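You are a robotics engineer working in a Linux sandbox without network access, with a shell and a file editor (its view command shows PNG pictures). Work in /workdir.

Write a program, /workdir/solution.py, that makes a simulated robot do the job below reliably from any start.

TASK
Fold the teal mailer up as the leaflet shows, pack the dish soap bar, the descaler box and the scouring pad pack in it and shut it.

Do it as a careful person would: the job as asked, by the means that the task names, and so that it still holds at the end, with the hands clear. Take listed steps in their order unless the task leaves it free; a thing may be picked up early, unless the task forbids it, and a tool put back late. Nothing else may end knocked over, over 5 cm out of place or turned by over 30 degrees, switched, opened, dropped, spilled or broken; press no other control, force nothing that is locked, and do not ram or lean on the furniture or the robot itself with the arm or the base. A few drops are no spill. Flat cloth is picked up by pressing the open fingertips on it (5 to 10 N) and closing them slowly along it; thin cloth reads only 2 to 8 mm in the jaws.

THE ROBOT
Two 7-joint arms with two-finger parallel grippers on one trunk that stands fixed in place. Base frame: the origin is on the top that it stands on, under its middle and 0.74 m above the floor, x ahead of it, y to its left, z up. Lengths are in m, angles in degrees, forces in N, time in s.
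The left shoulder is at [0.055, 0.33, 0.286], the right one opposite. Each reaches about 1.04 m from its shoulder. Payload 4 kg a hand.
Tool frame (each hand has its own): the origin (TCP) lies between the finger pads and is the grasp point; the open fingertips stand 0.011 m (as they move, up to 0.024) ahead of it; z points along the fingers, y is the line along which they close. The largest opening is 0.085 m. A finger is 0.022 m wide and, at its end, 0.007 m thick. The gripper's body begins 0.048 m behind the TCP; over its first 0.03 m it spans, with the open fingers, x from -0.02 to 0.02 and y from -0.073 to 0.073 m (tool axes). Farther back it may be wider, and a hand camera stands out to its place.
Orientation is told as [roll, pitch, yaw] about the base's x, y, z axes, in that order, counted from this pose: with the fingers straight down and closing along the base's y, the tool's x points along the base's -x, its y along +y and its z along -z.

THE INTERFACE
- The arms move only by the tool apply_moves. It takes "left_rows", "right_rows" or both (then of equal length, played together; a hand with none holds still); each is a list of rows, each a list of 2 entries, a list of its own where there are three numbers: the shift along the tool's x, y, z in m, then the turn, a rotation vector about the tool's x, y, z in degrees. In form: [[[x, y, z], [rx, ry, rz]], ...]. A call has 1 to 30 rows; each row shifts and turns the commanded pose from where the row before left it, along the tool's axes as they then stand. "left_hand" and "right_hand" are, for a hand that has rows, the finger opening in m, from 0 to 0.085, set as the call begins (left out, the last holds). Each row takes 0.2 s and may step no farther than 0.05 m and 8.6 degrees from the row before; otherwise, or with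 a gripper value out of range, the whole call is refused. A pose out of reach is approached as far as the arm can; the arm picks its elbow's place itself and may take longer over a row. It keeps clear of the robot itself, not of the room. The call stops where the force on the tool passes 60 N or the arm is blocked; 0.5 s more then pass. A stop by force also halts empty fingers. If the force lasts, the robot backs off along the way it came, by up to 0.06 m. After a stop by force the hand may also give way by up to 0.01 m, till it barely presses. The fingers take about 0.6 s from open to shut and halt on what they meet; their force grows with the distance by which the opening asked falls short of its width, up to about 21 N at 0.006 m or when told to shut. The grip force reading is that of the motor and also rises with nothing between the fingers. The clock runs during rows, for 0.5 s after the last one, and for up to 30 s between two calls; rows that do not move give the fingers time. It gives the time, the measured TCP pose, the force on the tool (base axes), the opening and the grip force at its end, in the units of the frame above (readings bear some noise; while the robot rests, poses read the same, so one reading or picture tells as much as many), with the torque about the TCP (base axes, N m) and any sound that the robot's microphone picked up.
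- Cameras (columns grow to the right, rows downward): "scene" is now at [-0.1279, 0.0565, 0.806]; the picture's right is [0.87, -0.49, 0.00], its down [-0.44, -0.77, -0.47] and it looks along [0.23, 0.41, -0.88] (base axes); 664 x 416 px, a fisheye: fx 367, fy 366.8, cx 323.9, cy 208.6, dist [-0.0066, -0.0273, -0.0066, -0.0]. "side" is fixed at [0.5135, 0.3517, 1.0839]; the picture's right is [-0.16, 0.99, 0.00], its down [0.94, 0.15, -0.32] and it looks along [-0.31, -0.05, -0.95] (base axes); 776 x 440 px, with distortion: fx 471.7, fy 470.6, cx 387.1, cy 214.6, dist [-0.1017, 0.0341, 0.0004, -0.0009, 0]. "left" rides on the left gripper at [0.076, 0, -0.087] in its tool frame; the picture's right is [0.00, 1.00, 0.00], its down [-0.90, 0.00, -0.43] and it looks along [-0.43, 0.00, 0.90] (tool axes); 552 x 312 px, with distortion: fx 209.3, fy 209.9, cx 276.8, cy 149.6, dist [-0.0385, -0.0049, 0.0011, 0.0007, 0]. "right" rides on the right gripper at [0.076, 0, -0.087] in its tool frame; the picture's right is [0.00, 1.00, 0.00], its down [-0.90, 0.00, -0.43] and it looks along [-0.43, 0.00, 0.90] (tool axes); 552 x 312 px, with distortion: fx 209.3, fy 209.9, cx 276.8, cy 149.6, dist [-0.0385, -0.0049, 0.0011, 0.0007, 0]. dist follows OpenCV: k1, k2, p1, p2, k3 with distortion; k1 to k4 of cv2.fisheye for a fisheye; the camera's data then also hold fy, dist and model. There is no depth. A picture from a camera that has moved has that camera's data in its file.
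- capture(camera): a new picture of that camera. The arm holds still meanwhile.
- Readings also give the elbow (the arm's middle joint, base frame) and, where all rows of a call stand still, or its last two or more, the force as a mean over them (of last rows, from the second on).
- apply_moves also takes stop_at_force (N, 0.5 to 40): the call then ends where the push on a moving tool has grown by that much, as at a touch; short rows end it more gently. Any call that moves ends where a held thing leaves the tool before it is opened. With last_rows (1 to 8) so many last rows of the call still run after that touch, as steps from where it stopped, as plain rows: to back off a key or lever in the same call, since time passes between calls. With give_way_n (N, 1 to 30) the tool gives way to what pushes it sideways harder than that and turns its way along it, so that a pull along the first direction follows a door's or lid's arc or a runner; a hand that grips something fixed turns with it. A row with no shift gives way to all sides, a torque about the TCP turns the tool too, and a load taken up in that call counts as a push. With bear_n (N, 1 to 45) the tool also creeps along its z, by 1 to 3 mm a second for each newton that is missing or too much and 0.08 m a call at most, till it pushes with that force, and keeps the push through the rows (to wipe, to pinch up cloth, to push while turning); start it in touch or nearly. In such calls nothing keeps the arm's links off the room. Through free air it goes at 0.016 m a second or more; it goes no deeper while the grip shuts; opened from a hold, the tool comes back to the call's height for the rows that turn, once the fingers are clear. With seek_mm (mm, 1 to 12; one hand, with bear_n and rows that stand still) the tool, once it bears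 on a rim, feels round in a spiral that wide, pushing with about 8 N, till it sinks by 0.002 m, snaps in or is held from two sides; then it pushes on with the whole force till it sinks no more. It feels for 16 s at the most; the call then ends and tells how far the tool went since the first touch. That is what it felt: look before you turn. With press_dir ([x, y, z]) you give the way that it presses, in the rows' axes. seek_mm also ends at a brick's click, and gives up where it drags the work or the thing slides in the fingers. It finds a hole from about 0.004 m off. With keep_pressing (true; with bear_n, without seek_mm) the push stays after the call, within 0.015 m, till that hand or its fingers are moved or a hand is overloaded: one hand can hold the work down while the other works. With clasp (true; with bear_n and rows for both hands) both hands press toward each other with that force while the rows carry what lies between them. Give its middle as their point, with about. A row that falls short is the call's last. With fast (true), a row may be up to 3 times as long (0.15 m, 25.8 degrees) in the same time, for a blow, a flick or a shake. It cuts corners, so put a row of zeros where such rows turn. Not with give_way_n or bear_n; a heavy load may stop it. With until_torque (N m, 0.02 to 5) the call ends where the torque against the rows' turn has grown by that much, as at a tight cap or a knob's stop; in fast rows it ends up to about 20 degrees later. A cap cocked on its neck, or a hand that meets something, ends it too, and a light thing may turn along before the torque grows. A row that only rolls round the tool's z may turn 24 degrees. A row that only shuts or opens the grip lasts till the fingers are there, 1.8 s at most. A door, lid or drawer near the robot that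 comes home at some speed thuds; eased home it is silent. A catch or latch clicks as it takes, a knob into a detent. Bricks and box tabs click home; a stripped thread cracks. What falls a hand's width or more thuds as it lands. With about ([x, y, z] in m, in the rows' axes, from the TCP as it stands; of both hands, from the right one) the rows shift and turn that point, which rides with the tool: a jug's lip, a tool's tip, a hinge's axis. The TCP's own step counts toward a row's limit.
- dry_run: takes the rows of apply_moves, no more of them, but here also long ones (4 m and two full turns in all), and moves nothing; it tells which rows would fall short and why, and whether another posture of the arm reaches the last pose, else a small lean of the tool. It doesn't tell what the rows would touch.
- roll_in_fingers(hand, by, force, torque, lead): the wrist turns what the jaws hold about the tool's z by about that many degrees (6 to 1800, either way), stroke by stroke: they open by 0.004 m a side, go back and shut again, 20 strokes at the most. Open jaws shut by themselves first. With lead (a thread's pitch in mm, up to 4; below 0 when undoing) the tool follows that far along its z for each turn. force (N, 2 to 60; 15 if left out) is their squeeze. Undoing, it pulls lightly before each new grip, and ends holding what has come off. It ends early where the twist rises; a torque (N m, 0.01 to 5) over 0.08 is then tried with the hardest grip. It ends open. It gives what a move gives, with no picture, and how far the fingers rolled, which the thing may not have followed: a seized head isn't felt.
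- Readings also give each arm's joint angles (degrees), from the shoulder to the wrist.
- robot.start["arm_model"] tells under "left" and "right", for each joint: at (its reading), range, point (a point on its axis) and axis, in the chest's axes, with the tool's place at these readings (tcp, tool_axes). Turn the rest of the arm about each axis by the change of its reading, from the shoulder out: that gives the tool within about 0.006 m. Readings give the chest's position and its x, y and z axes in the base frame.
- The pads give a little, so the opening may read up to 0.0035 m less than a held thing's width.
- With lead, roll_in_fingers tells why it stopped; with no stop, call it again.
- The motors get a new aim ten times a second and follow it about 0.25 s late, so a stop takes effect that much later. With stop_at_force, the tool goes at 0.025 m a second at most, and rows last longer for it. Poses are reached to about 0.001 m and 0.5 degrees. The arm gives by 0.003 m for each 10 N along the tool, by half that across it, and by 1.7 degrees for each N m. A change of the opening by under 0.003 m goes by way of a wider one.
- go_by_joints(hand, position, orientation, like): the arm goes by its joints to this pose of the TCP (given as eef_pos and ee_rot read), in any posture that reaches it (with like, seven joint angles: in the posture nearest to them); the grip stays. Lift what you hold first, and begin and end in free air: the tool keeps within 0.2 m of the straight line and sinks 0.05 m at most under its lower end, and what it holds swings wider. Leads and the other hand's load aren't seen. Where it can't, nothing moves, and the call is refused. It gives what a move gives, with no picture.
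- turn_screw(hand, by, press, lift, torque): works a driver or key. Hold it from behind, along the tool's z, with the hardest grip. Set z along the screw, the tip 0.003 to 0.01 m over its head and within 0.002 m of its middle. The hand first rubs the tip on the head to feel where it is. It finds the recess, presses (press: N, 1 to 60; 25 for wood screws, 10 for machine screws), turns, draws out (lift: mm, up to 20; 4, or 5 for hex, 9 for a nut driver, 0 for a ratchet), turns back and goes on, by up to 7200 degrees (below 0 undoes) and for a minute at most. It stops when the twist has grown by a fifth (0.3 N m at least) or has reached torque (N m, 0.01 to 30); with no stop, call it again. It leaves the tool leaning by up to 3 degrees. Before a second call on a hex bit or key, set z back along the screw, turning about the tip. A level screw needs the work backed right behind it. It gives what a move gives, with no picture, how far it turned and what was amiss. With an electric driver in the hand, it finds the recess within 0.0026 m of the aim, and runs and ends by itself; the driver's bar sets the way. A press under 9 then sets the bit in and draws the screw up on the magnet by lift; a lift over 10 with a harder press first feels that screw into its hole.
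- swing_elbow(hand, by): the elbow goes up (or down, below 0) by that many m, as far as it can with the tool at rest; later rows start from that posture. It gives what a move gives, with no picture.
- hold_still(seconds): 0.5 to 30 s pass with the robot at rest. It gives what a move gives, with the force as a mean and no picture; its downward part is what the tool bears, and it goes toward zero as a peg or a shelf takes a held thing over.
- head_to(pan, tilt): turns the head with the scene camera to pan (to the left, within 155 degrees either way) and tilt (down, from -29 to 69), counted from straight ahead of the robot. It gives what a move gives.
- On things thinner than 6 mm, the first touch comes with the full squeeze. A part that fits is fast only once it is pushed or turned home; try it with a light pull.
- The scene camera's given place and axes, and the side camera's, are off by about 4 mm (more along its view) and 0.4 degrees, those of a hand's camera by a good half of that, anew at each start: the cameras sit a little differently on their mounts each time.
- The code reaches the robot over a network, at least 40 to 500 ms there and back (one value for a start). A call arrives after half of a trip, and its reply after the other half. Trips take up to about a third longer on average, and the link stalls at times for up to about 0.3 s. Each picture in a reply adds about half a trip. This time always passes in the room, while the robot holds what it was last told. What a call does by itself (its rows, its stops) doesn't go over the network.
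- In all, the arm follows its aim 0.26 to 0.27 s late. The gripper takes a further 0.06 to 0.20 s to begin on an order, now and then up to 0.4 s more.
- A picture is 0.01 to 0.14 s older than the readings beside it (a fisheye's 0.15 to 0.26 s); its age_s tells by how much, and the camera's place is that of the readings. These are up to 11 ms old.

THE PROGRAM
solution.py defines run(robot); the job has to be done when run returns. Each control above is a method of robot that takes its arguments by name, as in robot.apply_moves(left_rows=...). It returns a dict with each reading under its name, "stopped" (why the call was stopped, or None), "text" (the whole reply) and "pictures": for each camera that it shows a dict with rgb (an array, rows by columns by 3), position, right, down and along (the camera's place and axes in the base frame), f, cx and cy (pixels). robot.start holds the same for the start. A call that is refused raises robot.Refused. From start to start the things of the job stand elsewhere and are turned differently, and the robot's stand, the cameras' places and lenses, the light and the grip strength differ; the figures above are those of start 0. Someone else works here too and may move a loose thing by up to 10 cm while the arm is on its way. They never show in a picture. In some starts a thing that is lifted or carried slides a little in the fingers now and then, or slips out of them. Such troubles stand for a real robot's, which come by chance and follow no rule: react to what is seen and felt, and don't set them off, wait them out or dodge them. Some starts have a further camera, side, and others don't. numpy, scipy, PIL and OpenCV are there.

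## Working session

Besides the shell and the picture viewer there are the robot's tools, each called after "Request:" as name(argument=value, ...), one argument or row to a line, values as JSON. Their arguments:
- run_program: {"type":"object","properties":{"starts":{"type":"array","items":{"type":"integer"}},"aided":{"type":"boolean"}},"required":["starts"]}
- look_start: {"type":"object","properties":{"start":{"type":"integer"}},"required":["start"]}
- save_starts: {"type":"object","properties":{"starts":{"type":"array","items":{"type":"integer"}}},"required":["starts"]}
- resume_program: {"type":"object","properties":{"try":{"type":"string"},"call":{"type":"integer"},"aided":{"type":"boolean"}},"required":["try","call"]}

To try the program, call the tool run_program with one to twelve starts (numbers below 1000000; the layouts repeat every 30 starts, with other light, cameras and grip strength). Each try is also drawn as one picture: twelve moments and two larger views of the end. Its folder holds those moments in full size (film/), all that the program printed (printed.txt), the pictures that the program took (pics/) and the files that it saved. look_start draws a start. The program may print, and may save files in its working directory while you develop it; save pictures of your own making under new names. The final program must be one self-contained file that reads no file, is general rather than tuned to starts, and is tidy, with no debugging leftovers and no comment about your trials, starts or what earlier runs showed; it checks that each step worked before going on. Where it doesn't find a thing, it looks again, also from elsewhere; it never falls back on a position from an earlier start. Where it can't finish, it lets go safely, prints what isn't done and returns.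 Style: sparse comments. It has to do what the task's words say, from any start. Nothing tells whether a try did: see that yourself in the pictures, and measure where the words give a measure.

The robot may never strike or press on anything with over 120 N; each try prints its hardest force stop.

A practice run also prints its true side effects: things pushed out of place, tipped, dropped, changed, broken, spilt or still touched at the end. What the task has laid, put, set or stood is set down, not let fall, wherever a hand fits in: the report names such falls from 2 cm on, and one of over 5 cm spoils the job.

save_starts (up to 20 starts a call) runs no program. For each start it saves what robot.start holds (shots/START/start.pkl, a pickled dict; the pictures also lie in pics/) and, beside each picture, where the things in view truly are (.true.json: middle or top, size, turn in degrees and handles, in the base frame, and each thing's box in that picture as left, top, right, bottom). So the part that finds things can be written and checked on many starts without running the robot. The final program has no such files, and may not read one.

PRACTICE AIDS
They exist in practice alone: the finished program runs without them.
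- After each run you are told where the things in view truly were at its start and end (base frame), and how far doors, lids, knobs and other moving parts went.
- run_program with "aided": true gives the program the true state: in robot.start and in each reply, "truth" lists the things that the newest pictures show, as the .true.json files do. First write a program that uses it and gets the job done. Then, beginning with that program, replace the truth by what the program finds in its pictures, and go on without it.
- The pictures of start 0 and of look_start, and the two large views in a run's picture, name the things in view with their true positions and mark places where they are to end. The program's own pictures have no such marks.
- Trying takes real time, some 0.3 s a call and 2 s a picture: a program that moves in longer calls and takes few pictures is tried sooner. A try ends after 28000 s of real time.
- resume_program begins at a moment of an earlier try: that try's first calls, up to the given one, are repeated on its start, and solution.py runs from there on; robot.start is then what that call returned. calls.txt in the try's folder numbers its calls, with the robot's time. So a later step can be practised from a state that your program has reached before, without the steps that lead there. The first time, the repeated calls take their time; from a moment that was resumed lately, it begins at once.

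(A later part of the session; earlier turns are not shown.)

```bash
cd /workdir; cat src/a_sight.py
```

```text
# ---------------------------------------------------------------- seeing

# hue, its spread where pale and where vivid, least vividness
HUES = {"mailer": (176, (16, 16), 0.6), "scouring pad pack": (208, (25, 15), 0.35), "descaler box": (141, (20, 20), 0.35)}
CAMERAS = {"scene": (4, 4, 7, 3.2, 3.2, 3.2), "left": (2.3, 2.3, 3.5, 1.8, 1.8, 1.8), "right": (2.3, 2.3, 3.5, 1.8, 1.8, 1.8)}
LENS = np.array([0.076, 0, -0.087])
SIZES = GOODS | {"nut": (0.026, 0.026, 0.025)}
POSTS = np.array([[0, 0, 0], [0.06, 0.33, 0], [0.06, -0.33, 0]])
TABLE, FREE_DEPTH = (0.7, 1.2, 0), 0.485
LEAFLET = rim([(-0.135, -0.7, 0), (-0.135, 0.7, 0), (-0.36, 0.7, 0.4), (-0.36, -0.7, 0.4)])[None]
WALLS = np.array([(x, np.interp(z, [0.1, 0.25], [0.62, 0.585]), z) for x in np.arange(-0.32, 0.78, 0.03) for z in np.arange(0, 0.8, 0.03)]
                 + [(-0.135 - 0.3 * z, y, z) for y in np.arange(-0.6, 0.61, 0.02) for z in np.arange(0, 0.4, 0.04)]
                 + [(x, -0.595, 0) for x in np.arange(-0.32, 0.43, 0.02)])
WEIGHT, PITCH = 1.6, 0.004
GROUND = vec(*np.meshgrid(np.arange(-0.7, 1, PITCH), np.arange(-1, 1, PITCH)), 0)


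def morph(image, operation, size):
    return cv2.morphologyEx(np.float32(image), operation, np.ones((int(size) | 1,) * 2)).astype(image.dtype)


def local_mean(image, where, size):
    total, count = (cv2.blur(np.float32(part), (int(size) + 1,) * 2) for part in (image * where, where))
    return total / (count + 1e-4)


def hiding_spheres(arms, camera, hands=HANDS):
    """Spheres that hold every part of the robot which may get between a camera and the table."""
    spheres = [np.linspace((0, 0, 0.04, 0.055), (0.045, 0, 0.08, 0.038), 2), np.linspace((-0.02, 0, 0.08, 0.028), (-0.135, 0, 0.62, 0.022), 20)]
    for hand in hands:
        arm, half = arms.spheres(hand), arms.opening(hand) / 2
        finger = np.vstack([np.linspace((0, half + 0.004, 0.014, 0.014), (0, half + 0.008, -0.014, 0.016), 3),
                            np.linspace((0, half + 0.018, -0.028, 0.021), (0, 0.045, -0.06, 0.028), 3)])
        spheres += [vec(*apply(arms.pose(hand), finger[:, :3] * [1, s, 1]).T, finger[:, 3]) for s in (1, -1)]
        spheres += [arm[[2, 3, 6]] if hand == camera else arm[2:] + [0, 0, 0, 0.01], arm[-5] + [0, 0, 0, 0.03],
                    np.linspace(arm[-1], (*SHOULDER[hand], 0.055), 5), np.linspace((*SHOULDER[hand], 0.055), (*SHOULDER[hand][:2], 0.02, 0.05), 7)]
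    return np.vstack(spheres)


class View:
    """A picture, with its camera and the pixels that the robot may hide."""

    def __init__(self, camera, picture, mount, spheres):
        self.camera, self.picture, self.shape = camera, picture, picture["rgb"].shape[:2]
        self.given = frame(picture["position"], np.transpose([picture[axis] for axis in ("right", "down", "along")]))
        self.pose = self.given @ mount
        self.light = cv2.split(np.log(cv2.GaussianBlur(np.float32(picture["rgb"]), (0, 0), 0.7) + 4))
        self.hidden = self.discs(spheres) > 0

    @property
    def eye(self):
        return self.pose[:3, 3]

    def discs(self, spheres):
        towards = spheres[:, :3] - self.eye
        across = unit(np.cross(towards, self.pose[:3, 0] + 0.01))
        turn = np.arange(0, 360, 30)[:, None, None]
        discs = spheres[:, :3] + spheres[:, 3:] * (across * cos(turn) + np.cross(unit(towards), across) * sin(turn))
        return self.draw(discs.swapaxes(0, 1)[towards @ self.pose[:3, 2] > 0])

    def project(self, points):
        picture, inside = self.picture, (points - self.pose[:3, 3]) @ self.pose[:3, :3]
        k, way = picture["dist"], unit(inside[..., :2])
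        angle = np.minimum(np.arctan2(norm(inside[..., :2]), inside[..., 2]), 1.35)[..., None]
        if picture["model"] == "fisheye":
            spot = way * angle * np.polyval([*k[::-1], 1], angle ** 2)
        else:
            square = np.minimum(np.tan(angle), 1.6) ** 2
            spot = way * np.tan(angle) * np.polyval([k[1], k[0], 1], square)
            spot += square * (2 * way * (way @ [k[3], k[2]])[..., None] + [k[3], k[2]])
        return spot * [picture["f"], picture["fy"]] + [picture["cx"], picture["cy"]]

    def draw(self, faces):
        return filled(self.project(faces), self.shape)

    def likeness(self, name, table, scale):
        """From 0 to 1, how far each pixel has a thing's colour; scale is the size of a pixel there in mm."""
        red, green, blue = self.light
        if name in HUES:
            middle, spreads, least = HUES[name]
            off, vivid = np.abs(wrap(heading(vec(red - green, blue - green)) - middle)), np.hypot(red - green, blue - green)
            core = morph((off < np.interp(vivid, [0.6, 0.85], spreads)) & (vivid > least), cv2.MORPH_OPEN, 1 if name == "mailer" else 3)
            return morph(morph(core, cv2.MORPH_DILATE, 5) & (off < 2.5 * spreads[1]) & (vivid > least / 2), cv2.MORPH_CLOSE, 9 / scale)
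        warmth, top = red - blue, self.draw(table.faces(self.eye)) > 0
        usual = np.median(np.r_[warmth[top & ~self.hidden & (warmth > 0.15)], 0.5])
        wood = warmth > usual - 0.22
        if name == "table":
            return warmth > (usual + np.median(warmth[~top & ~self.hidden & (np.abs(warmth) < usual - 0.15)])) / 2
        if name == "nut":
            return morph((morph(green, cv2.MORPH_BLACKHAT, 70 / scale) > 0.55) & ~wood & (red - green > -0.45), cv2.MORPH_DILATE, 5)
        white = morph(np.minimum(red, blue), cv2.MORPH_CLOSE, 7 / scale)
        ground = wood & top & ~self.hidden
        around = local_mean(np.maximum(white, blue - 0.6), ground | (red - green < -0.7), 110 / scale)
        bright = np.interp(white - np.maximum(around, morph(white, cv2.MORPH_OPEN, 85 / scale)), [0.15, 0.65], [0, 1])
        cool = np.interp(np.maximum(usual, local_mean(warmth, ground, 110 / scale)) - warmth, [0.03, 0.15], [0, 1])
        return bright * morph(cool * (red - green > -0.2), cv2.MORPH_CLOSE, 9 / scale)


def filled(polygons, shape):
    image = np.zeros(shape, np.uint8)
    for polygon in np.round(16 * polygons).astype(np.int32):
        cv2.fillPoly(image, [polygon], 255, shift=4)
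    return image


class Mask:
    """Where a view shows a thing's colour, and where it can tell. Covers are faces that may lie before the thing."""

    def __init__(self, view, name, near, table, covers=()):
        self.view, self.scale = view, 1000 * norm(near - view.eye) / view.picture["f"]
        seen = view.likeness(name, table, self.scale)
        blind = view.hidden | (np.max(view.light, 0) < 2.6) & (name != "nut")
        covered = view.draw(np.reshape(covers, (-1, 24, 3))) > 0
        trusted = (seen > 0.5) & (~blind | (name == "mailer")) & (name != "nut")
        self.known = ~view.draw(apply(table.frame, LEAFLET)) * (~blind & ~covered | trusted)
        self.seen = np.uint8(self.known * seen)

    def without(self, pixels):
        self.known &= ~cv2.dilate(pixels, np.ones((5, 5)))
        self.seen &= self.known
        return self

    def cells(self, image, size):
        step = max(round(size / self.scale), 2)
        coarse = cv2.resize(image, None, fx=1 / step, fy=1 / step, interpolation=cv2.INTER_AREA)
        return cv2.GaussianBlur(np.float32(coarse) / 255, (3, 3), 0).ravel()

    def surplus(self, model, size):
        """By cells of this size (mm), how much more the model covers than the colour does."""
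        faces = model.faces(self.view.eye)
        drawn = self.view.draw(faces) & self.known
        if isinstance(model, Thing):  # its sides may be too dark to show the colour
            drawn &= self.view.draw(faces[:1]) | np.maximum(self.seen, 130)
        return self.cells(cv2.subtract(drawn, self.seen, dtype=cv2.CV_16S), size)

    def from_above(self, height):
        votes = np.float32(self.seen) / 127.5 - np.float32(self.known) / 255
        return cv2.remap(votes, np.float32(self.view.project(GROUND + height * UP)), None, cv2.INTER_LINEAR)


def settle(surplus, x, slack, sizes):
    """Gauss-Newton, from coarse cells to fine ones, on numbers (mm, degrees) that stray from zero by about their slack."""
    for i, size in enumerate(sizes):
        step, left = 0.17 * size * (-1) ** i, surplus(x, size)
        slopes = np.array([surplus(x + step * way, size) - left for way in np.eye(len(x))]) / step
        weighted = slopes * WEIGHT * size / (1 + (left / 0.3) ** 2)
        change = np.linalg.solve(weighted @ slopes.T + np.diag(slack ** -2), weighted @ left + x / slack ** 2)
        x = x - change / max(np.abs(change).max() / size, 1)
    return WEIGHT * size * (surplus(x, size) ** 2).sum() + ((x / slack) ** 2).sum(), x


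def fit_mailer(mailer, masks):
    names = [name for name, (_, slack) in mailer.expected.items() if slack]
    angles, slack = np.reshape([mailer.expected[name] for name in names], (-1, 2)).T

    def varied(x):
        return Mailer(mailer.place + x[:3] / [1000, 1000, 2], mailer.folds | dict(zip(names, angles + x[3:])), mailer.expected)

    def surplus(x, size):
        model = varied(x)
        return np.concatenate([mask.surplus(model, size) for mask in masks])

    cost, x = settle(surplus, np.r_[0, 0, 0, [mailer.folds[name] for name in names] - angles], np.r_[30.0, 30, 30, slack], (40, 40, 24, 24, 14, 8, 8, 6, 6))
    return cost, varied(x)


def fit_thing(thing, masks, sizes=(12, 8, 8, 5, 5, 4, 4), lever=1):
    def varied(x):
        return thing.moved(thing.place + x / [1000, 1000, lever])

    return varied(settle(lambda x, size: np.concatenate([mask.surplus(varied(x), size) for mask in masks]), np.zeros(3), np.full(3, 20.0), sizes)[1])


def fit_mounts(mailer, masks):
    """How each camera sits on its mount, from several views of the flat blank."""
    def mounts(x):
        return {camera: frame(off[:3] / 1000, rot(off[3:] / 8)) for camera, off in zip(CAMERAS, x[3:].reshape(-1, 6))}

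    def surplus(x, size):
        model, mounted = mailer.moved(mailer.place + x[:3] / [1000, 1000, 2]), mounts(x)
        for mask in masks:
            mask.view.pose = mask.view.given @ mounted[mask.view.camera]
        return np.concatenate([mask.surplus(model, size) for mask in masks])

    return mounts(settle(surplus, np.zeros(21), np.hstack([30.0, 30, 30, *CAMERAS.values()]), (20, 12, 8, 8, 6, 6, 5, 5))[1])


def locate(model, masks, height, turns, allowed=True):
    """Tries a model all over the table. Tells how much of it shows at the best place, and the model there."""
    votes, eye = np.clip(sum(mask.from_above(height) for mask in masks), -1, 1), masks[0].view.eye
    found = []
    for turn in turns:
        faces = model.moved((*model.place[:2], turn)).faces(eye) - eye
        shadow = ((eye + faces * (height - eye[2]) / faces[..., 2:]) - model.place)[..., :2] / PITCH
        half = int(np.abs(shadow).max()) + 6
        inside = np.float32(filled(shadow + half, (2 * half + 1,) * 2) > 0)
        around = cv2.dilate(inside, np.ones((9, 9))) - cv2.dilate(inside, np.ones((3, 3)))
        score = cv2.filter2D(votes, -1, inside, borderType=0) - cv2.filter2D(votes.clip(0), -1, around, borderType=0)
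        cell = np.unravel_index(np.where(allowed, score, -np.inf).argmax(), score.shape)
        found.append((score[cell] / inside.sum(), (*GROUND[cell][:2], turn)))
    share, place = max(found)
    return share, model.moved(place)


def mismatch(model, masks):
    """The share of the model's and the colour's pixels in which they disagree."""
    drawn = [mask.view.draw(model.faces(mask.view.eye)) & mask.known for mask in masks]
    both, either = (sum(np.count_nonzero(join(image, mask.seen)) for image, mask in zip(drawn, masks)) for join in (np.minimum, np.maximum))
    return 1 - both / max(either, 1)


def evidence(thing, masks):
    """How much of a thing's top has its colour, less how much has another, summed over the views."""
    tops = [mask.view.draw(thing.faces(None)[:1]) > 0 for mask in masks]
    return sum((2.0 * mask.seen[top] - mask.known[top]).sum() / (255 * max(top.sum(), 30)) for top, mask in zip(tops, masks))


class Watch:
    """Keeps track of what lies where."""

    def __init__(self, robot):
        self.robot, self.arms, self.mounts = robot, Arms(robot), dict.fromkeys(CAMERAS, np.eye(4))
        self.table, self.walls = Thing((-0.2, 0, 0), TABLE), np.zeros((0, 3))
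        self.mailer, self.things, self.packed = Mailer(ORIGIN), {}, []

    def view(self, camera):
        picture = self.robot.capture(camera=camera)["pictures"][camera]
        return View(camera, picture, self.mounts[camera], hiding_spheres(self.arms, camera))

    def views_of(self, points):
        """Pictures from the head, and from each hand that faces these points."""
        def faces_them(hand):
            x, y, z = (apply(np.linalg.inv(self.arms.pose(hand)), points) - LENS).T
            return np.mean((np.abs(y) < 1.2 * z) & (-z < x) & (x < 0.18 * z)) > 0.3

        return [self.view(camera) for camera in ("scene", *filter(faces_them, HANDS))]

    def beyond(self, points):
        return (points - self.table.place)[..., :2] @ self.table.frame[:2, 0] - TABLE[0] / 2

    def on_table(self, points):
        aside = np.abs((points - self.table.place)[..., :2] @ self.table.frame[:2, 1])
        return np.min([-self.beyond(points), self.beyond(points) + FREE_DEPTH, TABLE[1] / 2 - 0.005 - aside], 0)

    def find_table(self):
        def masks():
            teal, wood = (Mask(view, name, ORIGIN, self.table) for name in ("mailer", "table"))
            return [wood.without(teal.seen)]

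        view = self.view("scene")
        share, table = locate(self.table, masks(), 0, range(-75, 76, 5))
        if share < 0.15:
            raise Trouble("the table is not in sight")
        self.table = table
        self.table = fit_thing(table, masks(), (40, 40, 20, 20, 10, 10), 8)
        self.walls = apply(self.table.frame, WALLS)

    def stack(self, *more):
        """The packed goods as one block."""
        return Thing(self.mailer.place, (0.048, 0.095, 0.003 + sum(GOODS[name][2] for name in (*self.packed, *more))))

    def mailer_masks(self, views, carried=()):
        covers = [thing.faces(None) for thing in (*self.things.values(), *carried, *[self.stack()][:len(self.packed)])]
        return [Mask(view, "mailer", self.mailer.at(0, 40, 30), self.table, covers) for view in views]

    def see(self, outcomes=(), views=None, carried=()):
        """Finds the mailer, in its expected shape unless one of these outcomes fits clearly better."""
        masks = self.mailer_masks(views or self.views_of(self.mailer.cloud(above=-1)), carried)
        expected = {name: self.mailer.folds[name] for folds in outcomes for name in folds}
        guesses = [self.mailer.bent(folds, 12) for folds in [expected] + [folds for folds in outcomes if folds != expected]]

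        def best(mailers):
            fits = [fit_mailer(mailer, masks) for mailer in mailers]
            return min([(0.92 * fits[0][0] - 30, fits[0][1])] + fits[1:], key=lambda fit: fit[0])[1]

        mailer = best(guesses)
        if mismatch(mailer, masks) > 0.12:
            mailer = best([mailer, best([locate(guess, masks[:1], 0.003, range(0, 360, 10))[1] for guess in guesses])])
        if mismatch(mailer, masks) > 0.3:
            raise Trouble("the mailer is not in sight")
        self.mailer = mailer.bent({name: mailer.folds[name] for name in expected}, 5)

    def thing_masks(self, name, near, views):
        raised = [[face for face in self.mailer.faces(view.eye) if face[:, 2].max() > 0.015] for view in views]
        return [Mask(view, name, near, self.table, covers) for view, covers in zip(views, raised)]

    def find(self, name, views):
        """Looks for a thing where it was, and if it has gone, all over the table. Tells whether its place is known."""
        last = self.things.pop(name, None)
        masks = self.thing_masks(name, (last or self.mailer).frame[:3, 3], views)
        if last:
            found = fit_thing(last, masks)
            shows = evidence(found, masks) >= 0.3
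            if norm((found.frame - last.frame)[:3, 3]) < 0.015 if shows else evidence(last, masks) > -0.4:
                self.things[name] = found if shows else last
                return True
        masks = [mask.without(~mask.view.draw(self.table.faces(None)) | np.uint8(255 * mask.view.hidden)) for mask in masks]
        free = (self.on_table(GROUND) > 0.01) & (norm(GROUND[..., None, :] - POSTS).min(-1) > 0.045)
        found = fit_thing(locate(Thing(self.table.place, SIZES[name]), masks, 0.012, range(0, 180, 15), free)[1], masks)
        if evidence(found, masks) > 0.4 and max(evidence(found, [mask]) for mask in masks) > 0.33:
            self.things[name] = found
        return name in self.things

    def see_held(self, hand, name, hold):
        """How a good sits in the fingers, as the hand's pose in its frame."""
        def good(hold):
            thing = Thing(ORIGIN, GOODS[name])
            thing.frame = self.arms.pose(hand) @ np.linalg.inv(hold)
            return thing

        mask = Mask(self.view(hand), name, self.arms.pose(hand)[:3, 3], self.table)
        seen = min(frame(vec(np.arange(-0.02, 0.02, 0.0005), 0, 0)) @ hold, key=lambda slid: norm(mask.surplus(good(slid), 1)))
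        if abs((seen - hold)[0, 3]) < 0.007:  # more is likelier glare than a slide
            hold = seen
        return hold, good(hold)
```

```bash
cd /workdir; cat src/b_plan.py
```

```text
# ---------------------------------------------------------------- where to work

HOMES = {"left": hand_at((420, 280, 330)), "right": hand_at((420, -300, 330))}
LOOKOUTS = np.array([(0.1, 0.4, 0), (0.1, 0.1, 0), (0.1, -0.3, 0), (-0.05, 0.5, 0), (-0.05, 0.2, 0), (-0.05, -0.2, 0), (0.3, 0, 0)])
BEHIND_POSTS = np.array([(0, 0.42, 0), (-0.03, 0.24, 0), (-0.05, -0.1, 0), (0.2, 0.2, 0)])
HANDLES = np.array([hand_at((u, -52.5, 38), (lean, 0), camera)
                    for u, lean in ((-45, -28), (-45, 0), (45, 0), (45, 28)) for camera in (0, 180)])
GRIPS = [(hand, hold) for hand in HANDS for hold in HANDLES]
MOVES = [(axis, way) for axis in (1, 2, 3) for way in (1, -1)]
REGRIP = 25
Plan = namedtuple("Plan", "cost hand picks hold legs", defaults=[None] * 4)


def pointing(points, leans=(18, 36), step=45):
    leans = [(0, 0)] + [(lean * cos(a), lean * sin(a)) for lean in leans for a in range(0, 360, step)]
    choices = [(point, lean, camera) for point in points for lean in leans for camera in range(0, 360, 90)]
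    return hand_at(*map(np.array, zip(*choices)))


def pressing(points, shapes):
    """Ways to hold the mailer down on one of these points, clear of it in all these shapes."""
    holds, swept = pointing(points), np.vstack([Mailer(ORIGIN, folds).cloud() for folds in shapes])
    return holds[clearance_to_points(apply(holds, HAND[:, :3]), swept) > 0.008]


def thinned(path, count=7):
    return path[np.union1d(np.linspace(0, len(path) - 1, count).round().astype(int), path[:, 2, 3].argmin())]


def cramped(room):
    return np.where(room > 0, 2500 * np.maximum(0.025 - room, 0), np.inf)


def spread(cost, toll):
    """Least cost of sliding the mailer to each place of a grid, for each hand and grip."""
    while True:
        nearer = np.min([np.roll(cost, way, axis) for axis, way in MOVES], 0)
        better = np.minimum(cost, np.minimum(nearer, cost.min(0) + REGRIP) + toll)
        if (better == cost).all():
            return cost
        cost = better


def legs_to(cost, node):
    """The cheapest way to a node as (grip, cells) legs."""
    legs = [(node[0], [node[1:]])]
    while True:
        nearer = min((tuple((node + way * np.eye(4, dtype=int)[axis]) % cost.shape) for axis, way in MOVES),
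                     key=cost.__getitem__)
        regripped = (cost[(slice(None), *node[1:])].argmin(), *node[1:])
        if min(cost[nearer], cost[regripped] + REGRIP) >= cost[node]:
            return [leg for leg in legs if len(leg[1]) > 1]
        node = nearer if cost[nearer] <= cost[regripped] + REGRIP else regripped
        if node[0] != legs[0][0]:
            legs.insert(0, (node[0], []))
        legs[0][1].insert(0, node[1:])


class Bench(Watch):
    """Brings the mailer and the hands into place for a look or a step."""

    def __init__(self, robot):
        super().__init__(robot)
        self.holder = self.hold = self.wanted = None
        self.doing, self.worker, self.cleared, self.failed = "looking round", "right", set(), []

    def manages(self, act, *args):
        try:
            act(*args)
        except Trouble as trouble:
            print(f"{self.doing}: {trouble}")
            return False
        return True

    def clutter(self, but=None):
        return np.vstack([self.walls] + [thing.cloud() for name, thing in self.things.items() if name != but])

    def obstacles(self, but=None):
        return np.vstack([self.clutter(but), self.mailer.cloud()])

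    def make_way(self, hand, spheres):
        """Takes an idle arm clear of these spheres."""
        arms, points = self.arms, self.obstacles()
        if clearance(arms.spheres(hand)[:, :3], spheres) > 0.075:
            return
        side = np.sign(SHOULDER[hand][1])
        spots = np.array([(x, side * y, z) for x in (250, 350, 450, 550) for y in range(50, 700, 100) for z in (250, 380)])
        poses = hand_at(spots, (0, 0), heading(spots / 1000 - SHOULDER[hand]))[:, None]
        centres, room = (x[:, 0] for x in arm_shape(hand, poses))
        gaps = np.min([clearance(centres, np.vstack([spheres, arms.spheres(other(hand))])),
                       clearance_to_points(centres, points)], 0)
        merit = np.minimum(gaps, 0.15) - 0.1 * norm(poses[:, 0, :3, 3] - arms.pose(hand)[:3, 3])
        arms.travel(hand, poses[np.argmax(np.where(room > 0.02, merit, -9))], points)

    def look_at(self, hand, point, distance=0.25, merit=lambda poses: 0):
        """Points a hand's camera at a point, and gets the free arms out of the head's line of sight."""
        arms, points = self.arms, self.obstacles()
        poses = (frame(point) @ pointing([ORIGIN], (18, 35, 50)) @ frame([0, 0, -distance]))[:, None]
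        sight = np.linspace([*point, 0.12], [-0.1, 0, 0.8, 0], 12)
        if self.holder is None:
            self.manages(self.make_way, other(hand), sight)
        centres, room = (x[:, 0] for x in arms.shape(hand, poses))
        room = np.min([room, clearance(centres, arms.spheres(other(hand))) - 0.02, clearance_to_points(centres, points) - 0.03], 0)
        cost = cramped(room) - 600 * np.minimum(clearance(centres, sight), 0.04) + np.abs(posture(hand, poses)[:, 0] - arms.joints(hand)).max(-1) / 4
        poses, cost = poses[room > 0], cost[room > 0]
        for path in poses[np.argsort(cost - merit(poses[:, 0]))[:3]]:
            if self.manages(arms.travel, hand, path, points):
                return

    def stand_back(self, hand, outcomes=()):
        """Looks at the mailer from where the first outcome differs from the others."""
        def contrast(poses):
            view, counts = self.view(hand), []
            for view.pose in poses @ np.linalg.inv(self.arms.pose(hand)) @ view.pose:
                free = ~view.discs(hiding_spheres(self.arms, None, [other(hand)]))
                first, *others = (view.draw(self.mailer.bent(folds).faces(view.eye)) & free for folds in outcomes)
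                counts.append([np.count_nonzero((first ^ image)[:len(image) // 2]) for image in others])
            return np.array([100 * np.mean(np.minimum(count, 500) / 500) for count in counts])

        self.look_at(hand, self.mailer.at(0, 30, 40), 0.25, *[contrast][:len(outcomes)])

    def calibrate(self):
        """Looks at the flat blank from several sides to learn how the cameras sit."""
        def novelty(poses):
            return np.min([90 * norm(poses[:, :3, 0] - pose[:3, 0]) for pose in taken], 0)

        for _ in range(3):
            self.see(views=[self.view("scene")])
            before, views = self.mailer, [self.view(camera) for camera in CAMERAS]
            for hand in HANDS:
                taken = [self.arms.pose(hand)]
                for distance in (0.3, 0.17, 0.27):
                    self.look_at(hand, before.at(0, 40, 0), distance, novelty)
                    taken.append(self.arms.pose(hand))
                    views.append(self.view(hand))
            views.append(self.view("scene"))
            self.see(views=views[-1:])
            if self.mailer.distance(before.place) < 0.005:
                break
        self.mounts = fit_mounts(self.mailer, self.mailer_masks(views))

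    def accounts_for(self, name, views):
        if name == self.wanted and name not in self.things:
            if evidence(self.stack(name), self.thing_masks(name, self.mailer.at(0, 0, 0), views)) > 0.3:
                self.packed.append(name)
        if name not in self.packed and self.find(name, views) and name == self.wanted:
            if (np.abs(self.mailer.local(self.things[name].frame[:3, 3])[:2]) < (80, 45)).all():
                del self.things[name]
                self.packed.append(name)
        return name in self.packed or name in self.things

    def survey(self, outcomes=(), needed=GOODS, first=()):
        """Finds the mailer and the loose things, from further places if need be."""
        views = self.views_of(self.mailer.cloud(above=-1))
        for point in [*first, *apply(self.table.frame, LOOKOUTS), *BEHIND_POSTS]:
            if self.manages(self.see, outcomes, views):
                if {name for name in SIZES if name in self.packed or self.accounts_for(name, views)} >= needed.keys():
                    return
            self.manages(self.let_go)
            hand = HANDS[int(point[1] < 0)]
            self.look_at(hand, point)
            views = [self.view("scene"), self.view(hand), *views[:6]]
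        raise Trouble("not everything can be found")

    def take_stock(self):
        self.robot.head_to(pan=0, tilt=69)
        self.manages(self.find_table)
        for hand in sorted(HANDS, key=lambda hand: abs(self.arms.pose(hand)[1, 3])):
            self.manages(self.arms.travel, hand, [HOMES[hand]], self.walls)
        self.find_table()
        self.survey()
        self.calibrate()
        self.find_table()
        if not self.manages(self.survey, (), SIZES):
            self.survey()

    def come(self, hand, path, grip=0):
        if self.holder == hand:
            self.let_go()
        if self.holder is None:
            on_the_way = arm_at(hand, np.linspace(self.arms.joints(hand), posture(hand, path)[0], 4)[1:3])
            self.make_way(other(hand), as_spheres(np.vstack([on_the_way, arm_shape(hand, thinned(path))[0]])).reshape(-1, 4))
        self.worker = hand
        self.arms.travel(hand, path, self.obstacles(), grip)

    def see(self, *terms, **more):
        """A hand at the front wall tells better than the pictures where that is."""
        super().see(*terms, **more)
        if self.holder and self.hold[1, 3] < -0.04:
            pose = self.arms.pose(self.holder) @ np.linalg.inv(self.hold)
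            felt = self.mailer.moved((*pose[:2, 3], heading(pose[:, 0])))
            felt = felt.shifted(felt.local(self.mailer.at(0, 0, 0))[0], 0)
            if felt.distance(self.mailer.place) < 0.02:
                self.mailer = felt
            if norm((self.mailer.frame - pose)[:3, 3]) > 0.012:
                self.hold = np.linalg.inv(self.mailer.frame) @ self.arms.pose(self.holder)

    def confirm(self):
        expected = self.mailer
        self.see()
        if self.mailer.distance(expected.place) > 0.03:
            raise Trouble("the mailer is not where it was")

    def reach(self, hand, path, grip=0):
        """Brings a hand to the start of a path in the mailer's frame."""
        self.come(hand, self.mailer.frame @ path, grip)
        self.confirm()
        self.arms.approach(hand, self.mailer.frame @ path[0], grip)

    def trace(self, hand, path, *pace, **options):
        return self.arms.follow(hand, self.mailer.frame @ path, *pace, **options)

    def release(self, hand):
        arms = self.arms
        if arms.holds(hand):
            if arms.opening(hand) > 0.03:
                self.manages(arms.feel, hand, -arms.aim[hand][2, 3] * UP, 3, 0.004)
            arms.ease(hand)
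            arms.wait(hand, 3, np.clip(arms.opening(hand) + 0.015, 0.04, 0.085))
            arms.back_off(hand, 0.062)
        arms.leave(hand, self.obstacles())

    def let_go(self):
        hand, self.holder, self.hold = self.holder, None, None
        if hand:
            self.release(hand)
            folds = self.mailer.folds
            if folds["front"] == 90 and max(folds["side", 1], folds["side", -1]) < 80:
                self.mailer = self.mailer.bent({"front": 84})

    def grip_card(self, hand):
        self.arms.wait(hand, 4, 0)
        if not 0.0015 < self.arms.opening(hand) < 0.006:
            raise Trouble("the fingers did not get hold of the card")

    def reseat(self, hand):
        self.arms.wait(hand, 2, 0.008)
        self.grip_card(hand)

    def pinch(self, hand, path, aside=(0, 0, 0)):
        """Takes hold of card from its edge; aside is where that edge may be off the grip's plane."""
        above = frame(aside) @ path[0] @ frame([[0, 0, -0.058], [0, 0, -0.015]])
        self.reach(hand, np.vstack([above, path]), 0.075)
        self.trace(hand, [above[1], path[0]])
        self.grip_card(hand)

    def take_handle(self, hand, hold, places):
        if self.holder != hand or not np.allclose(self.hold, hold):
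            self.let_go()
            self.pinch(hand, np.linalg.inv(self.mailer.frame) @ lying(places) @ hold, (0, -0.011, 0))
            self.holder, self.hold = hand, hold
            self.mailer = self.mailer.bent({"front": 90}, 0)

    def hold_down(self, hand, hold):
        self.let_go()
        self.reach(hand, frame([0.008 * UP]) @ hold)
        self.holder, self.hold = hand, hold
        self.arms.wait(hand, 10, bear_n=30, keep_pressing=True, press_dir=(-hold[2, :3]).tolist())
        if self.arms.force(hand)[2] < 15:
            raise Trouble("the hand does not bear on the mailer")

    def brace(self, hand, hold):
        """Sets a fingertip against the front wall, and pushes a little to be sure of the touch."""
        self.reach(hand, frame([[0, -0.02, 0], ORIGIN]) @ hold)
        self.mailer = self.mailer.shifted(0, 5)
        self.trace(hand, [hold] * 2, 0.003)
        self.holder, self.hold = hand, hold

    def carry(self, hand, hold, places):
        places = vec(*places.T[:2], np.unwrap(places[:, 2], period=360))
        places = np.vstack([places[:1]] * 2 + [places] + [places[-1:]] * 2).repeat(3, 0)
        places = np.vstack([places[0], uniform_filter1d(places, 9, axis=0)[5:-4]])
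        if self.holder != hand:
            self.let_go()
        some = places[np.linspace(0, len(places) - 1, 12).astype(int)]
        swept = np.vstack([self.mailer.moved(place).cloud()[::3] for place in some])
        self.make_way(other(hand), np.vstack([as_spheres(arm_shape(hand, lying(some) @ hold)[0]).reshape(-1, 4), vec(*swept.T, 0)]))
        self.take_handle(hand, hold, places)
        self.arms.follow(hand, lying(places) @ hold, 0.02, 8)
        self.mailer = self.mailer.moved(places[-1])
        self.reseat(hand)

    def drag(self, place):
        """Slides the flat blank under a fingertip. It follows only in part."""
        arms, way = self.arms, (place - self.mailer.place) * [1, 1, 0]
        way = unit(way) * min(1.4 * norm(way), 0.11)
        holds = frame(-0.02 * unit(way) @ self.mailer.axes) @ pointing([(0, 20, 11)])
        paths = frame([0 * way, way]) @ self.mailer.frame @ holds[:, None]
        cost = np.array([cramped(arm_shape(hand, paths)[1].min(-1)) + 20 * holds[:, 2, 2] for hand in HANDS])
        h, i = np.unravel_index(cost.argmin(), cost.shape)
        self.let_go()
        self.reach(HANDS[h], holds[i][None])
        arms.wait(HANDS[h], 8, bear_n=15, press_dir=(-holds[i, 2, :3]).tolist())
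        arms.shift(HANDS[h], way, 0.004, bear_n=15, press_dir=(-holds[i, 2, :3]).tolist())
        self.stand_back(HANDS[h])
        self.see()

    def room_at(self, places, shapes=({},)):
        """How far the mailer, in these shapes, would be from the robot's posts, the table's edge and each other thing."""
        own = np.vstack([self.mailer.bent(folds).moved(ORIGIN).cloud(above=-1) for folds in shapes])
        into = np.linalg.inv(lying(places))

        def gap(own, points):
            return cKDTree(own * [1, 1, 0]).query(apply(into, points[points[:, 2] < 0.01]), distance_upper_bound=0.1)[0].min(-1, initial=0.1)

        return np.array([gap(own[own[:, 2] > 0.008], POSTS) - 0.065, self.footing(places, 70, (10, 45)), gap(own, self.walls) - 0.015]
                        + [gap(own[own[:, 2] < 0.06], thing.cloud()) - 0.012 for thing in self.things.values()])

    def footing(self, places, u, vs):
        return self.on_table(apply(lying(places), np.array([(s * u, v, 0) for s in (1, -1) for v in vs]) / 1000)).min(-1)

    def free_places(self):
        """A grid of places through the present one, and how much room the mailer has in each."""
        (x, y, yaw), pitch = self.mailer.place, 0.025 - 0.001 * len(self.failed)
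        xs, ys = (at + pitch * np.arange(min((low - at) // pitch, -2), max((high - at) // pitch, 2) + 1)
                  for at, low, high in ((x, 0.1, 0.5), (y, -0.48, 0.15)))
        places = vec(*np.meshgrid(xs, ys, yaw + np.linspace(0, 360, 30 + len(self.failed), False), indexing="ij"))
        here = (np.abs(xs - x).argmin(), np.abs(ys - y).argmin(), 0)
        room = self.room_at(places)
        escape = 0.008 - 0.2 * self.mailer.distance(places)
        room = np.min([np.maximum(gap, np.minimum(gap - gap[here] + escape, 0.005)) for gap in room], 0)
        room[[0, -1]] = room[:, [0, -1]] = -1
        return places, room, here

    def sliding_costs(self, flat):
        places, room, here = self.free_places()
        cost, toll = np.full((2, len(GRIPS)) + room.shape, np.inf, np.float32)
        for i, (hand, hold) in enumerate(GRIPS):
            held = self.holder == hand and np.allclose(self.hold, hold)
            if not held and abs(hold[0, 2]) > 0.1 and 30 < self.mailer.folds["side", np.sign(hold[0, 3])] < 78:
                continue
            if flat:
                cost[i][here], toll[i, ..., 0] = REGRIP, 1 + cramped(room[..., 0]) / 20
                continue
            spare = self.arms.shape(hand, self.mailer.frame @ hold @ frame([-0.058 * UP, ORIGIN]))[1].min()
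            cost[i][here] = 0 if held else REGRIP + np.interp(spare, [-0.1, 0, 0.015], [2000, 80, 0])
            poses = (lying(places[room > 0]) @ hold)[:, None]
            q = posture(hand, poses)
            spare = np.where((np.abs(q[..., 4]) < 120) & (q[..., 5] > 15), self.arms.shape(hand, poses)[1], -1)[:, 0]
            toll[i][room > 0] = 1 + cramped(np.minimum(spare, room[room > 0])) / 20
        return places, spread(cost, toll), here

    def arm_along(self, hand, path):
        """As arm_shape, but the fingertips may sink below the table's top only beyond its front edge."""
        centres, room = self.arms.shape(hand, path)
        tips = path[..., :3, 3] + TIP * path[..., :3, 2]
        return centres, np.where(tips[..., 2] < -0.004, np.minimum(room, 2 * (self.beyond(tips) - 0.022)), room)

    def plan(self, stages, holds=None, shapes=({},), suits=None, hands=HANDS, flat=False):
        """Finds where a hand can follow one path of each stage while the other has one of the holds.

        The shapes are the folds that the mailer goes through.
        """
        places, cost, here = self.sliding_costs(flat)
        fits = np.isfinite(cost.min(0)) & (suits(places) if suits else self.footing(places, 82, [-20]) > 0)
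        fits[fits] = self.room_at(places[fits], shapes)[0] > 0
        cells, best, clutter = np.argwhere(fits), Plan(np.inf), self.clutter()
        if not len(cells):
            return best
        frames, fares = lying(places[tuple(cells.T)]), cost[(slice(None), *cells.T)] + 10 * (cells != here).any(-1)
        dislike = sum(25 * (mailer.distance(places[tuple(cells.T)]) < 0.05) for mailer in self.failed[1:])
        if holds is HANDLES:
            fares = [fares[[grip[0] != hand for grip in GRIPS]] for hand in hands]
        else:
            fares = [fares.min(0, keepdims=True) * (cells != here).any(-1)] * len(hands)
        fares = np.array(fares) + dislike
        rough = [np.min([np.max([self.arm_along(hand, frames[:, None] @ thinned(path, 5))[1].min(-1) for path in stage], 0)
                         for stage in stages], 0) for hand in hands]
        bounds = np.min(fares, 1) + cramped(np.array(rough))
        for h, c in zip(*np.unravel_index(np.argsort(bounds, None)[:1500], bounds.shape)):
            if bounds[h, c] >= best.cost - 3:
                break
            hand, cell = hands[h], tuple(cells[c])
            arms = [[self.arm_along(hand, frames[c] @ path) for path in stage] for stage in stages]
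            picks = [np.argmax([min(spare.min(), 0.025) for _, spare in stage]) for stage in arms]
            centres, spare = map(np.concatenate, zip(*(stage[i] for stage, i in zip(arms, picks))))
            totals = fares[h][:, c] + cramped(min(spare.min(), clearance_to_points(centres, clutter).min() + 0.005))
            if holds is not None and totals.min() < best.cost:
                holding, spare = (x[:, 0] for x in arm_shape(other(hand), (frames[c] @ holds)[:, None]))
                spare = [spare, clearance(holding, as_spheres(centres[::2]).reshape(-1, 4)), clearance_to_points(holding, clutter),
                         self.on_table(holding[:, 0]) + np.where(holds[:, 2, 3] > 0.04, 1, -0.01)]
                totals = totals + cramped(np.min(spare, 0)) + 20 * (1 + holds[:, 2, 2])
            if totals.min() < best.cost:
                i = totals.argmin()
                grip = HANDS.index(other(hand)) * len(HANDLES) + i if holds is HANDLES else cost[(slice(None), *cell)].argmin()
                legs = [(*GRIPS[g], places[tuple(np.transpose(leg))]) for g, leg in legs_to(cost, (grip, *cell))]
                best = Plan(totals[i], hand, picks, None if holds is None else holds[i], legs)
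        return best

    def set_up(self, stages, holds=None, *terms, flat=False, **more):
        """Slides the mailer as planned. Tells the working hand, the number of its path in each stage, and the other's hold."""
        for _ in range(8):
            plan = self.plan(stages, holds, *terms, flat=flat, **more)
            if plan.cost == np.inf:
                raise NoRoom("no place where the hands can do the step")
            if not (flat and plan.legs):
                break
            self.drag(plan.legs[-1][2][-1])
        else:
            raise Trouble("the blank does not follow the finger")
        for leg in plan.legs:
            self.carry(*leg)
        if holds is HANDLES:
            self.take_handle(other(plan.hand), plan.hold, [self.mailer.place])
        return plan.hand, plan.picks, plan.hold

    def haul_path(self, hand, starts, ends, but):
        """The lowest good way for a held thing from one of these poses to its partner, and that pair's number."""
        points, t = self.obstacles(but), np.linspace(0, 1, 25)[:, None]
        low, shunned = points[len(self.walls):], self.things.get("nut", Thing((9, 9, 0), ORIGIN)).place[:2]
        vias = vec(*np.meshgrid(np.arange(0.1, 0.75, 0.1), np.arange(-0.4, 0.65, 0.1)), 0).reshape(-1, 1, 3)
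        ways = []
        for i, (a, b) in enumerate(zip(starts, ends)):
            line = (1 - t) ** 2 * a[:3, 3] + 2 * t * (1 - t) * vias + t ** 2 * b[:3, 3]
            below = np.where(norm(line[..., None, :2] - low[:, :2]) < 0.095, low[:, 2], 0).max(-1, initial=0)
            line[..., 2] = a[2, 3] + below + 0.015
            paths = frame(line, a[:3, :3] @ rot(turn_between(a, b) * t))
            centres, room = arm_shape(hand, paths)
            room = np.minimum(room, self.arms.shape(hand, b[None])[1])
            cost = (cramped(np.minimum(room, clearance_to_points(centres, points, 4)).min(-1)) + 300 * below.mean(-1)
                    + 30 * norm(np.diff(line, axis=1)).sum(-1) + 600 * np.maximum(0.06 - self.on_table(line), 0).mean(-1)
                    + 1000 * np.maximum(0.14 - norm(line[..., :2] - shunned), 0).mean(-1))
            ways.append((cost.min() + 100 * (1 + a[2, 2]), i, np.array([a, *paths[cost.argmin()], b])))
        cost, i, path = min(ways, default=(np.inf, None, None))
        return (i, path) if cost < np.inf else (None, None)
```

```bash
cd /workdir; cat dev/pp.py; cat dev/data.py; ls runs/080_start156; ls runs/080_start156/pics | grep png | tr '\n' ' ' | cut -c1-3000; head -c 1500 runs/080_start156/printed.txt
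```

```text
# dev/pp.py START cols n1 n2 ... : sheet of the program's pictures (by number) ; f<k> for film frames
import sys;sys.path.insert(0,'/workdir/dev');a=sys.argv[1:]
from data import *
d=sorted(glob.glob('/workdir/runs/*_start'+a[0]))[-1]
F=[f for n in a[2:] for f in sorted(glob.glob(d+'/pics/%03d_*.png'%int(n)))]
print([f.split('/')[-1] for f in F]);sheet([(255*(cv2.imread(f)[...,::-1]/255.)**.7).astype(np.uint8) for f in F],int(a[1]),1300//int(a[1]))
import sys,glob,pickle,cv2,numpy as np
def many(f):
    f=open(f,'rb')
    while f.peek(1):yield pickle.load(f)
def decode(p):
    p=dict(p);p['rgb']=cv2.imdecode(p['rgb'],1) if p['rgb'].ndim<3 else p['rgb'];return p
RUNS=sorted(glob.glob('/workdir/runs/06[126]_*/looks.pkl'))
def sheet(I,c,w):
    I=[cv2.resize(i,(w,int(w*I[0].shape[0]/I[0].shape[1])),interpolation=cv2.INTER_AREA) for i in I]
    while len(I)%c:I.append(0*I[0])
    cv2.imwrite('/workdir/a.png',np.vstack([np.hstack(I[i:i+c]) for i in range(0,len(I),c)])[...,::-1])
import types
G={};exec(compile(''.join(open(f).read() for f in sorted(glob.glob('/workdir/src/*.py'))),'src','exec'),G);globals().update({k:v for k,v in G.items() if k[:2]!='__'})
np.set_printoptions(suppress=True,legacy='1.25',linewidth=170)
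NAMES={'front wall':'front','back wall':'back','lid':'lid','tuck flap':'tuck'}
for s_,w_ in((1,'right'),(-1,'left')):
    for a_,b_ in(('front ear',)*2,('back ear',)*2,('lid wing','wing'),('outer wall','side'),('wall top','top'),('inner wall','inner')): NAMES[w_+' '+a_]=(b_,s_)
short=lambda n:n[:2] if isinstance(n,str) else ''.join(w[0] for w in n[0].split())+'+-'[n[1]<0]
def true(l):
    T=l['truth'];m=T['teal mailer'];return Mailer([*m['centre'][:2],m['yaw']],{n:T['teal mailer '+k]['now'] for k,n in NAMES.items() if 'teal mailer '+k in T})
def things(l):return {k.replace('union ',''):Thing([*t['centre'][:2],t.get('yaw',0)],t['size']) for k,t in l['truth'].items() if (k in GOODS or k=='union nut') and k not in l['packed']}
class Replay:
    class Refused(Exception):pass
    def __init__(s,l):s.l=l;s.start=l['reading']
    def capture(s,camera):return dict(s.start,pictures={camera:decode(s.l['pics'][camera])})
def views(l,M={}):
    A=Arms(Replay(l));return {c:View(c,decode(p),M.get(c,np.eye(4)),hiding_spheres(A,c)) for c,p in l['pics'].items()}
def paint(v,*things,hid=True):
    im=(255*(v.picture['rgb']/255.)**.6).astype(np.uint8);im=cv2.resize(im,None,fx=2,fy=2)
    if hid:cv2.drawContours(im,[2*c for c in cv2.findContours(v.hidden.astype(np.uint8),1,1)[0]],-1,(255,0,255),1)
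    for t,c in zip(things,[(255,255,0),(255,0,0)]+[(0,255,0)]*9):cv2.polylines(im,list(np.round(16*(2*v.project(t.faces(v.eye))+.5)).astype(np.int32)),True,c,1,16,4)
    return im
def table_of(l):
    n=things(l)['nut'].place[:2];d=unit([1,-1 if min(abs(n[0]-x) for x in(.31,.36,.41))>.002 else 0]);t=np.array([-d[1],d[0]])
    return Thing([*(n-d*.275-t*.235),heading(d)],TABLE)
def err(m,t):return np.r_[(m.place-t.place)[:2]@t.frame[:2,:2]*1e3,wrap(m.place[2]-t.place[2])]
def tint(m,*models):
    im=paint(m.view,*models,hid=False);up=lambda x:cv2.resize(x,None,fx=2,fy=2,interpolation=0)>0
    a=cv2.resize(m.seen,None,fx=2,fy=2)[...,None]/510;im=np.uint8(im*(1-a)+a*[0,220,0]);u=up(255-m.known);im[u]=im[u]//2+np.uint8([50,0,50]);return im
def cov(l):return np.vstack([t.faces(0) for t in things(l).values()])
def show_mount(M):return [np.r_[m[:3,3]*1e3,10*turn_between(np.eye(4),m)].round().astype(int) for m in M.values()]
def crop(im,v,p,r=60):
    x,y=(2*v.project(np.array(p,float))).round().astype(int).clip(0,[im.shape[1],im.shape[0]]);return np.pad(im,((r,r),(r,r),(0,0)))[y:y+2*r,x:x+2*r]
def looks(run,tag=None):return [l for l in many(glob.glob('/workdir/runs/%s/looks.pkl'%run)[0]) if tag in(None,l['tag'])]
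def watch(l):
    W=Bench(Replay(l['views'][0]));W.mailer=Mailer(*l['mailer']);W.table=Thing(l['table'],TABLE);W.walls=apply(W.table.frame,WALLS);W.things={k:Thing(p,SIZES[k]) for k,p in l['things'].items()}
    for k in('mounts','packed','holder','hold','worker','wanted'):setattr(W,k,l[k])
    return W,[View(v['camera'],decode(v['picture']),W.mounts[v['camera']],hiding_spheres(Arms(Replay(v)),v['camera'])) for v in l['views']]
calls.txt
film
film.png
pics
printed.txt
solution.py
000_left.png 000_right.png 000_scene.png 000_side.png 002_scene.png 019_scene.png 020_scene.png 021_left.png 022_right.png 023_scene.png 024_scene.png 025_left.png 026_right.png 033_left.png 038_left.png 046_left.png 053_right.png 058_right.png 064_right.png 065_scene.png 066_scene.png 067_scene.png 068_left.png 069_right.png 078_scene.png 079_left.png 080_right.png 093_scene.png 094_left.png 098_scene.png 099_left.png 109_scene.png 110_left.png 111_right.png 115_scene.png 116_left.png 117_right.png 128_scene.png 129_right.png 136_right.png 141_scene.png 142_right.png 158_scene.png 159_right.png 178_scene.png 179_left.png 180_right.png 189_scene.png 190_right.png 208_scene.png 209_right.png 214_right.png 220_scene.png 221_right.png 238_scene.png 239_left.png 240_right.png 252_scene.png 253_right.png 261_scene.png 262_right.png 267_right.png 271_scene.png 272_right.png 293_scene.png 294_left.png 295_right.png 303_scene.png 304_left.png 305_right.png 318_left.png 322_scene.png 323_left.png 324_right.png 336_scene.png 337_left.png 338_right.png 351_scene.png 352_left.png 353_right.png 365_left.png 371_scene.png 372_left.png 373_right.png 383_scene.png 384_left.png 385_right.png 396_scene.png 397_left.png 398_right.png 406_scene.png 407_left.png 408_right.png 413_right.png 417_scene.png 418_left.png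 419_right.png 428_scene.png 429_left.png 430_right.png 439_scene.png 440_left.png 441_right.png 453_right.png 457_scene.png 458_left.png 459_right.png 476_scene.png 477_left.png 478_right.png 491_scene.png 492_right.png 503_scene.png 504_right.png 515_right.png 522_scene.png 523_left.png 524_right.png 536_scene.png 537_right.png 541_scene.png 542_left.png 547_scene.png 548_right.png 553_scene.png 554_right.png 558_scene.png 559_left.png 560_right.png 566_left.png 571_scene.png 572_left.png 573_right.png 580_scene.png 581_right.png 585_scene.png 586_left.png 590_scene.png 591_right.png 596_scene.png 597_right.png 601_scene.png 602_left.png 603_right.png 609_left.png 614_scene.png 615_left.png 616_right.png 623_scene.png 624_right.png 628_scene.png 629_left.png 633_scene.png 634_right.png 639_scene.png 640_right.png 649_scene.png 650_left.png 651_right.png 656_left.png 661_scene.png 662_left.png 663_right.png 668_scene.png 669_left.png 670_right.png 675_left.png 680_scene.png 681_left.png 682_right.png 686_scene.png 687_left.png 688_right.png 693_left.png 697_scene.png 698_left.png 699_right.png 703_scene.png 704_left.png 705_right.png 710_left.png 715_scene.png 716_left.png 717_right.png 722_scene.png 723_left.png 724_right.png 729_left.png 733_scene.png 734_left.png 735_right.png 743_scene.png 744_left.png 745_right.png 750_left.png 755_scene.png 756_left.png 757_right.png 762_scene.png 763_right.png 767_scene.png 768_left.png 772_scene.png 773_right.png 778_scene.png 779_right.png 787_scene.png 788_left.png 789_right.png 794_left.png 799_scene.png 800_left.png 801_right.png 809_scene.png 810_right.png 814_scene.png 815_left.png 823_scene.png 824_left.png
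locking a side: the mailer is not in sight
locking a side: the mailer is not in sight
locking a side: the mailer is not in sight
locking a side: the mailer is not in sight
creasing the tuck: the mailer is not in sight
creasing the tuck: the mailer is not in sight
creasing the tuck: the mailer is not in sight
creasing the tuck: the mailer is not in sight
creasing the tuck: the mailer is not in sight
creasing the tuck: the mailer is not in sight
creasing the tuck: the mailer is not in sight
creasing the tuck: the mailer is not in sight
creasing the tuck: the mailer is not in sight
creasing the tuck: the mailer is not in sight
creasing the tuck: the mailer is not in sight
creasing the tuck: the mailer is not in sight
creasing the tuck: the mailer is not in sight
creasing the tuck: the mailer is not in sight
creasing the tuck: the mailer is not in sight
creasing the tuck: the mailer is not in sight
creasing the tuck: the mailer is not in sight
creasing the tuck: the mailer is not in sight
creasing the tuck: the mailer is not in sight
creasing the tuck: the mailer is not in sight
creasing the tuck: the mailer is not in sight
creasing the tuck: the mailer is not in sight
creasing the tuck: the mailer is not in sight
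creasing the tuck: the mailer is not in sight
creasing the tuck: the mailer is not in sight
creasing the tuck: the mailer is not in sight
creasing the tuck: the mailer is not in sight
creasing the tuck: the mailer is not in sight
creasing the tuck: the mailer is not in 
```

```bash
cd /workdir; export OMP_NUM_THREADS=1 OPENBLAS_NUM_THREADS=1; python3 dev/pp.py 156 3 522 523 524 536 537 542 661 662 663 823 824 2
```

```text
['522_scene.png', '523_left.png', '524_right.png', '536_scene.png', '537_right.png', '542_left.png', '661_scene.png', '662_left.png', '663_right.png', '823_scene.png', '824_left.png', '002_scene.png']
```

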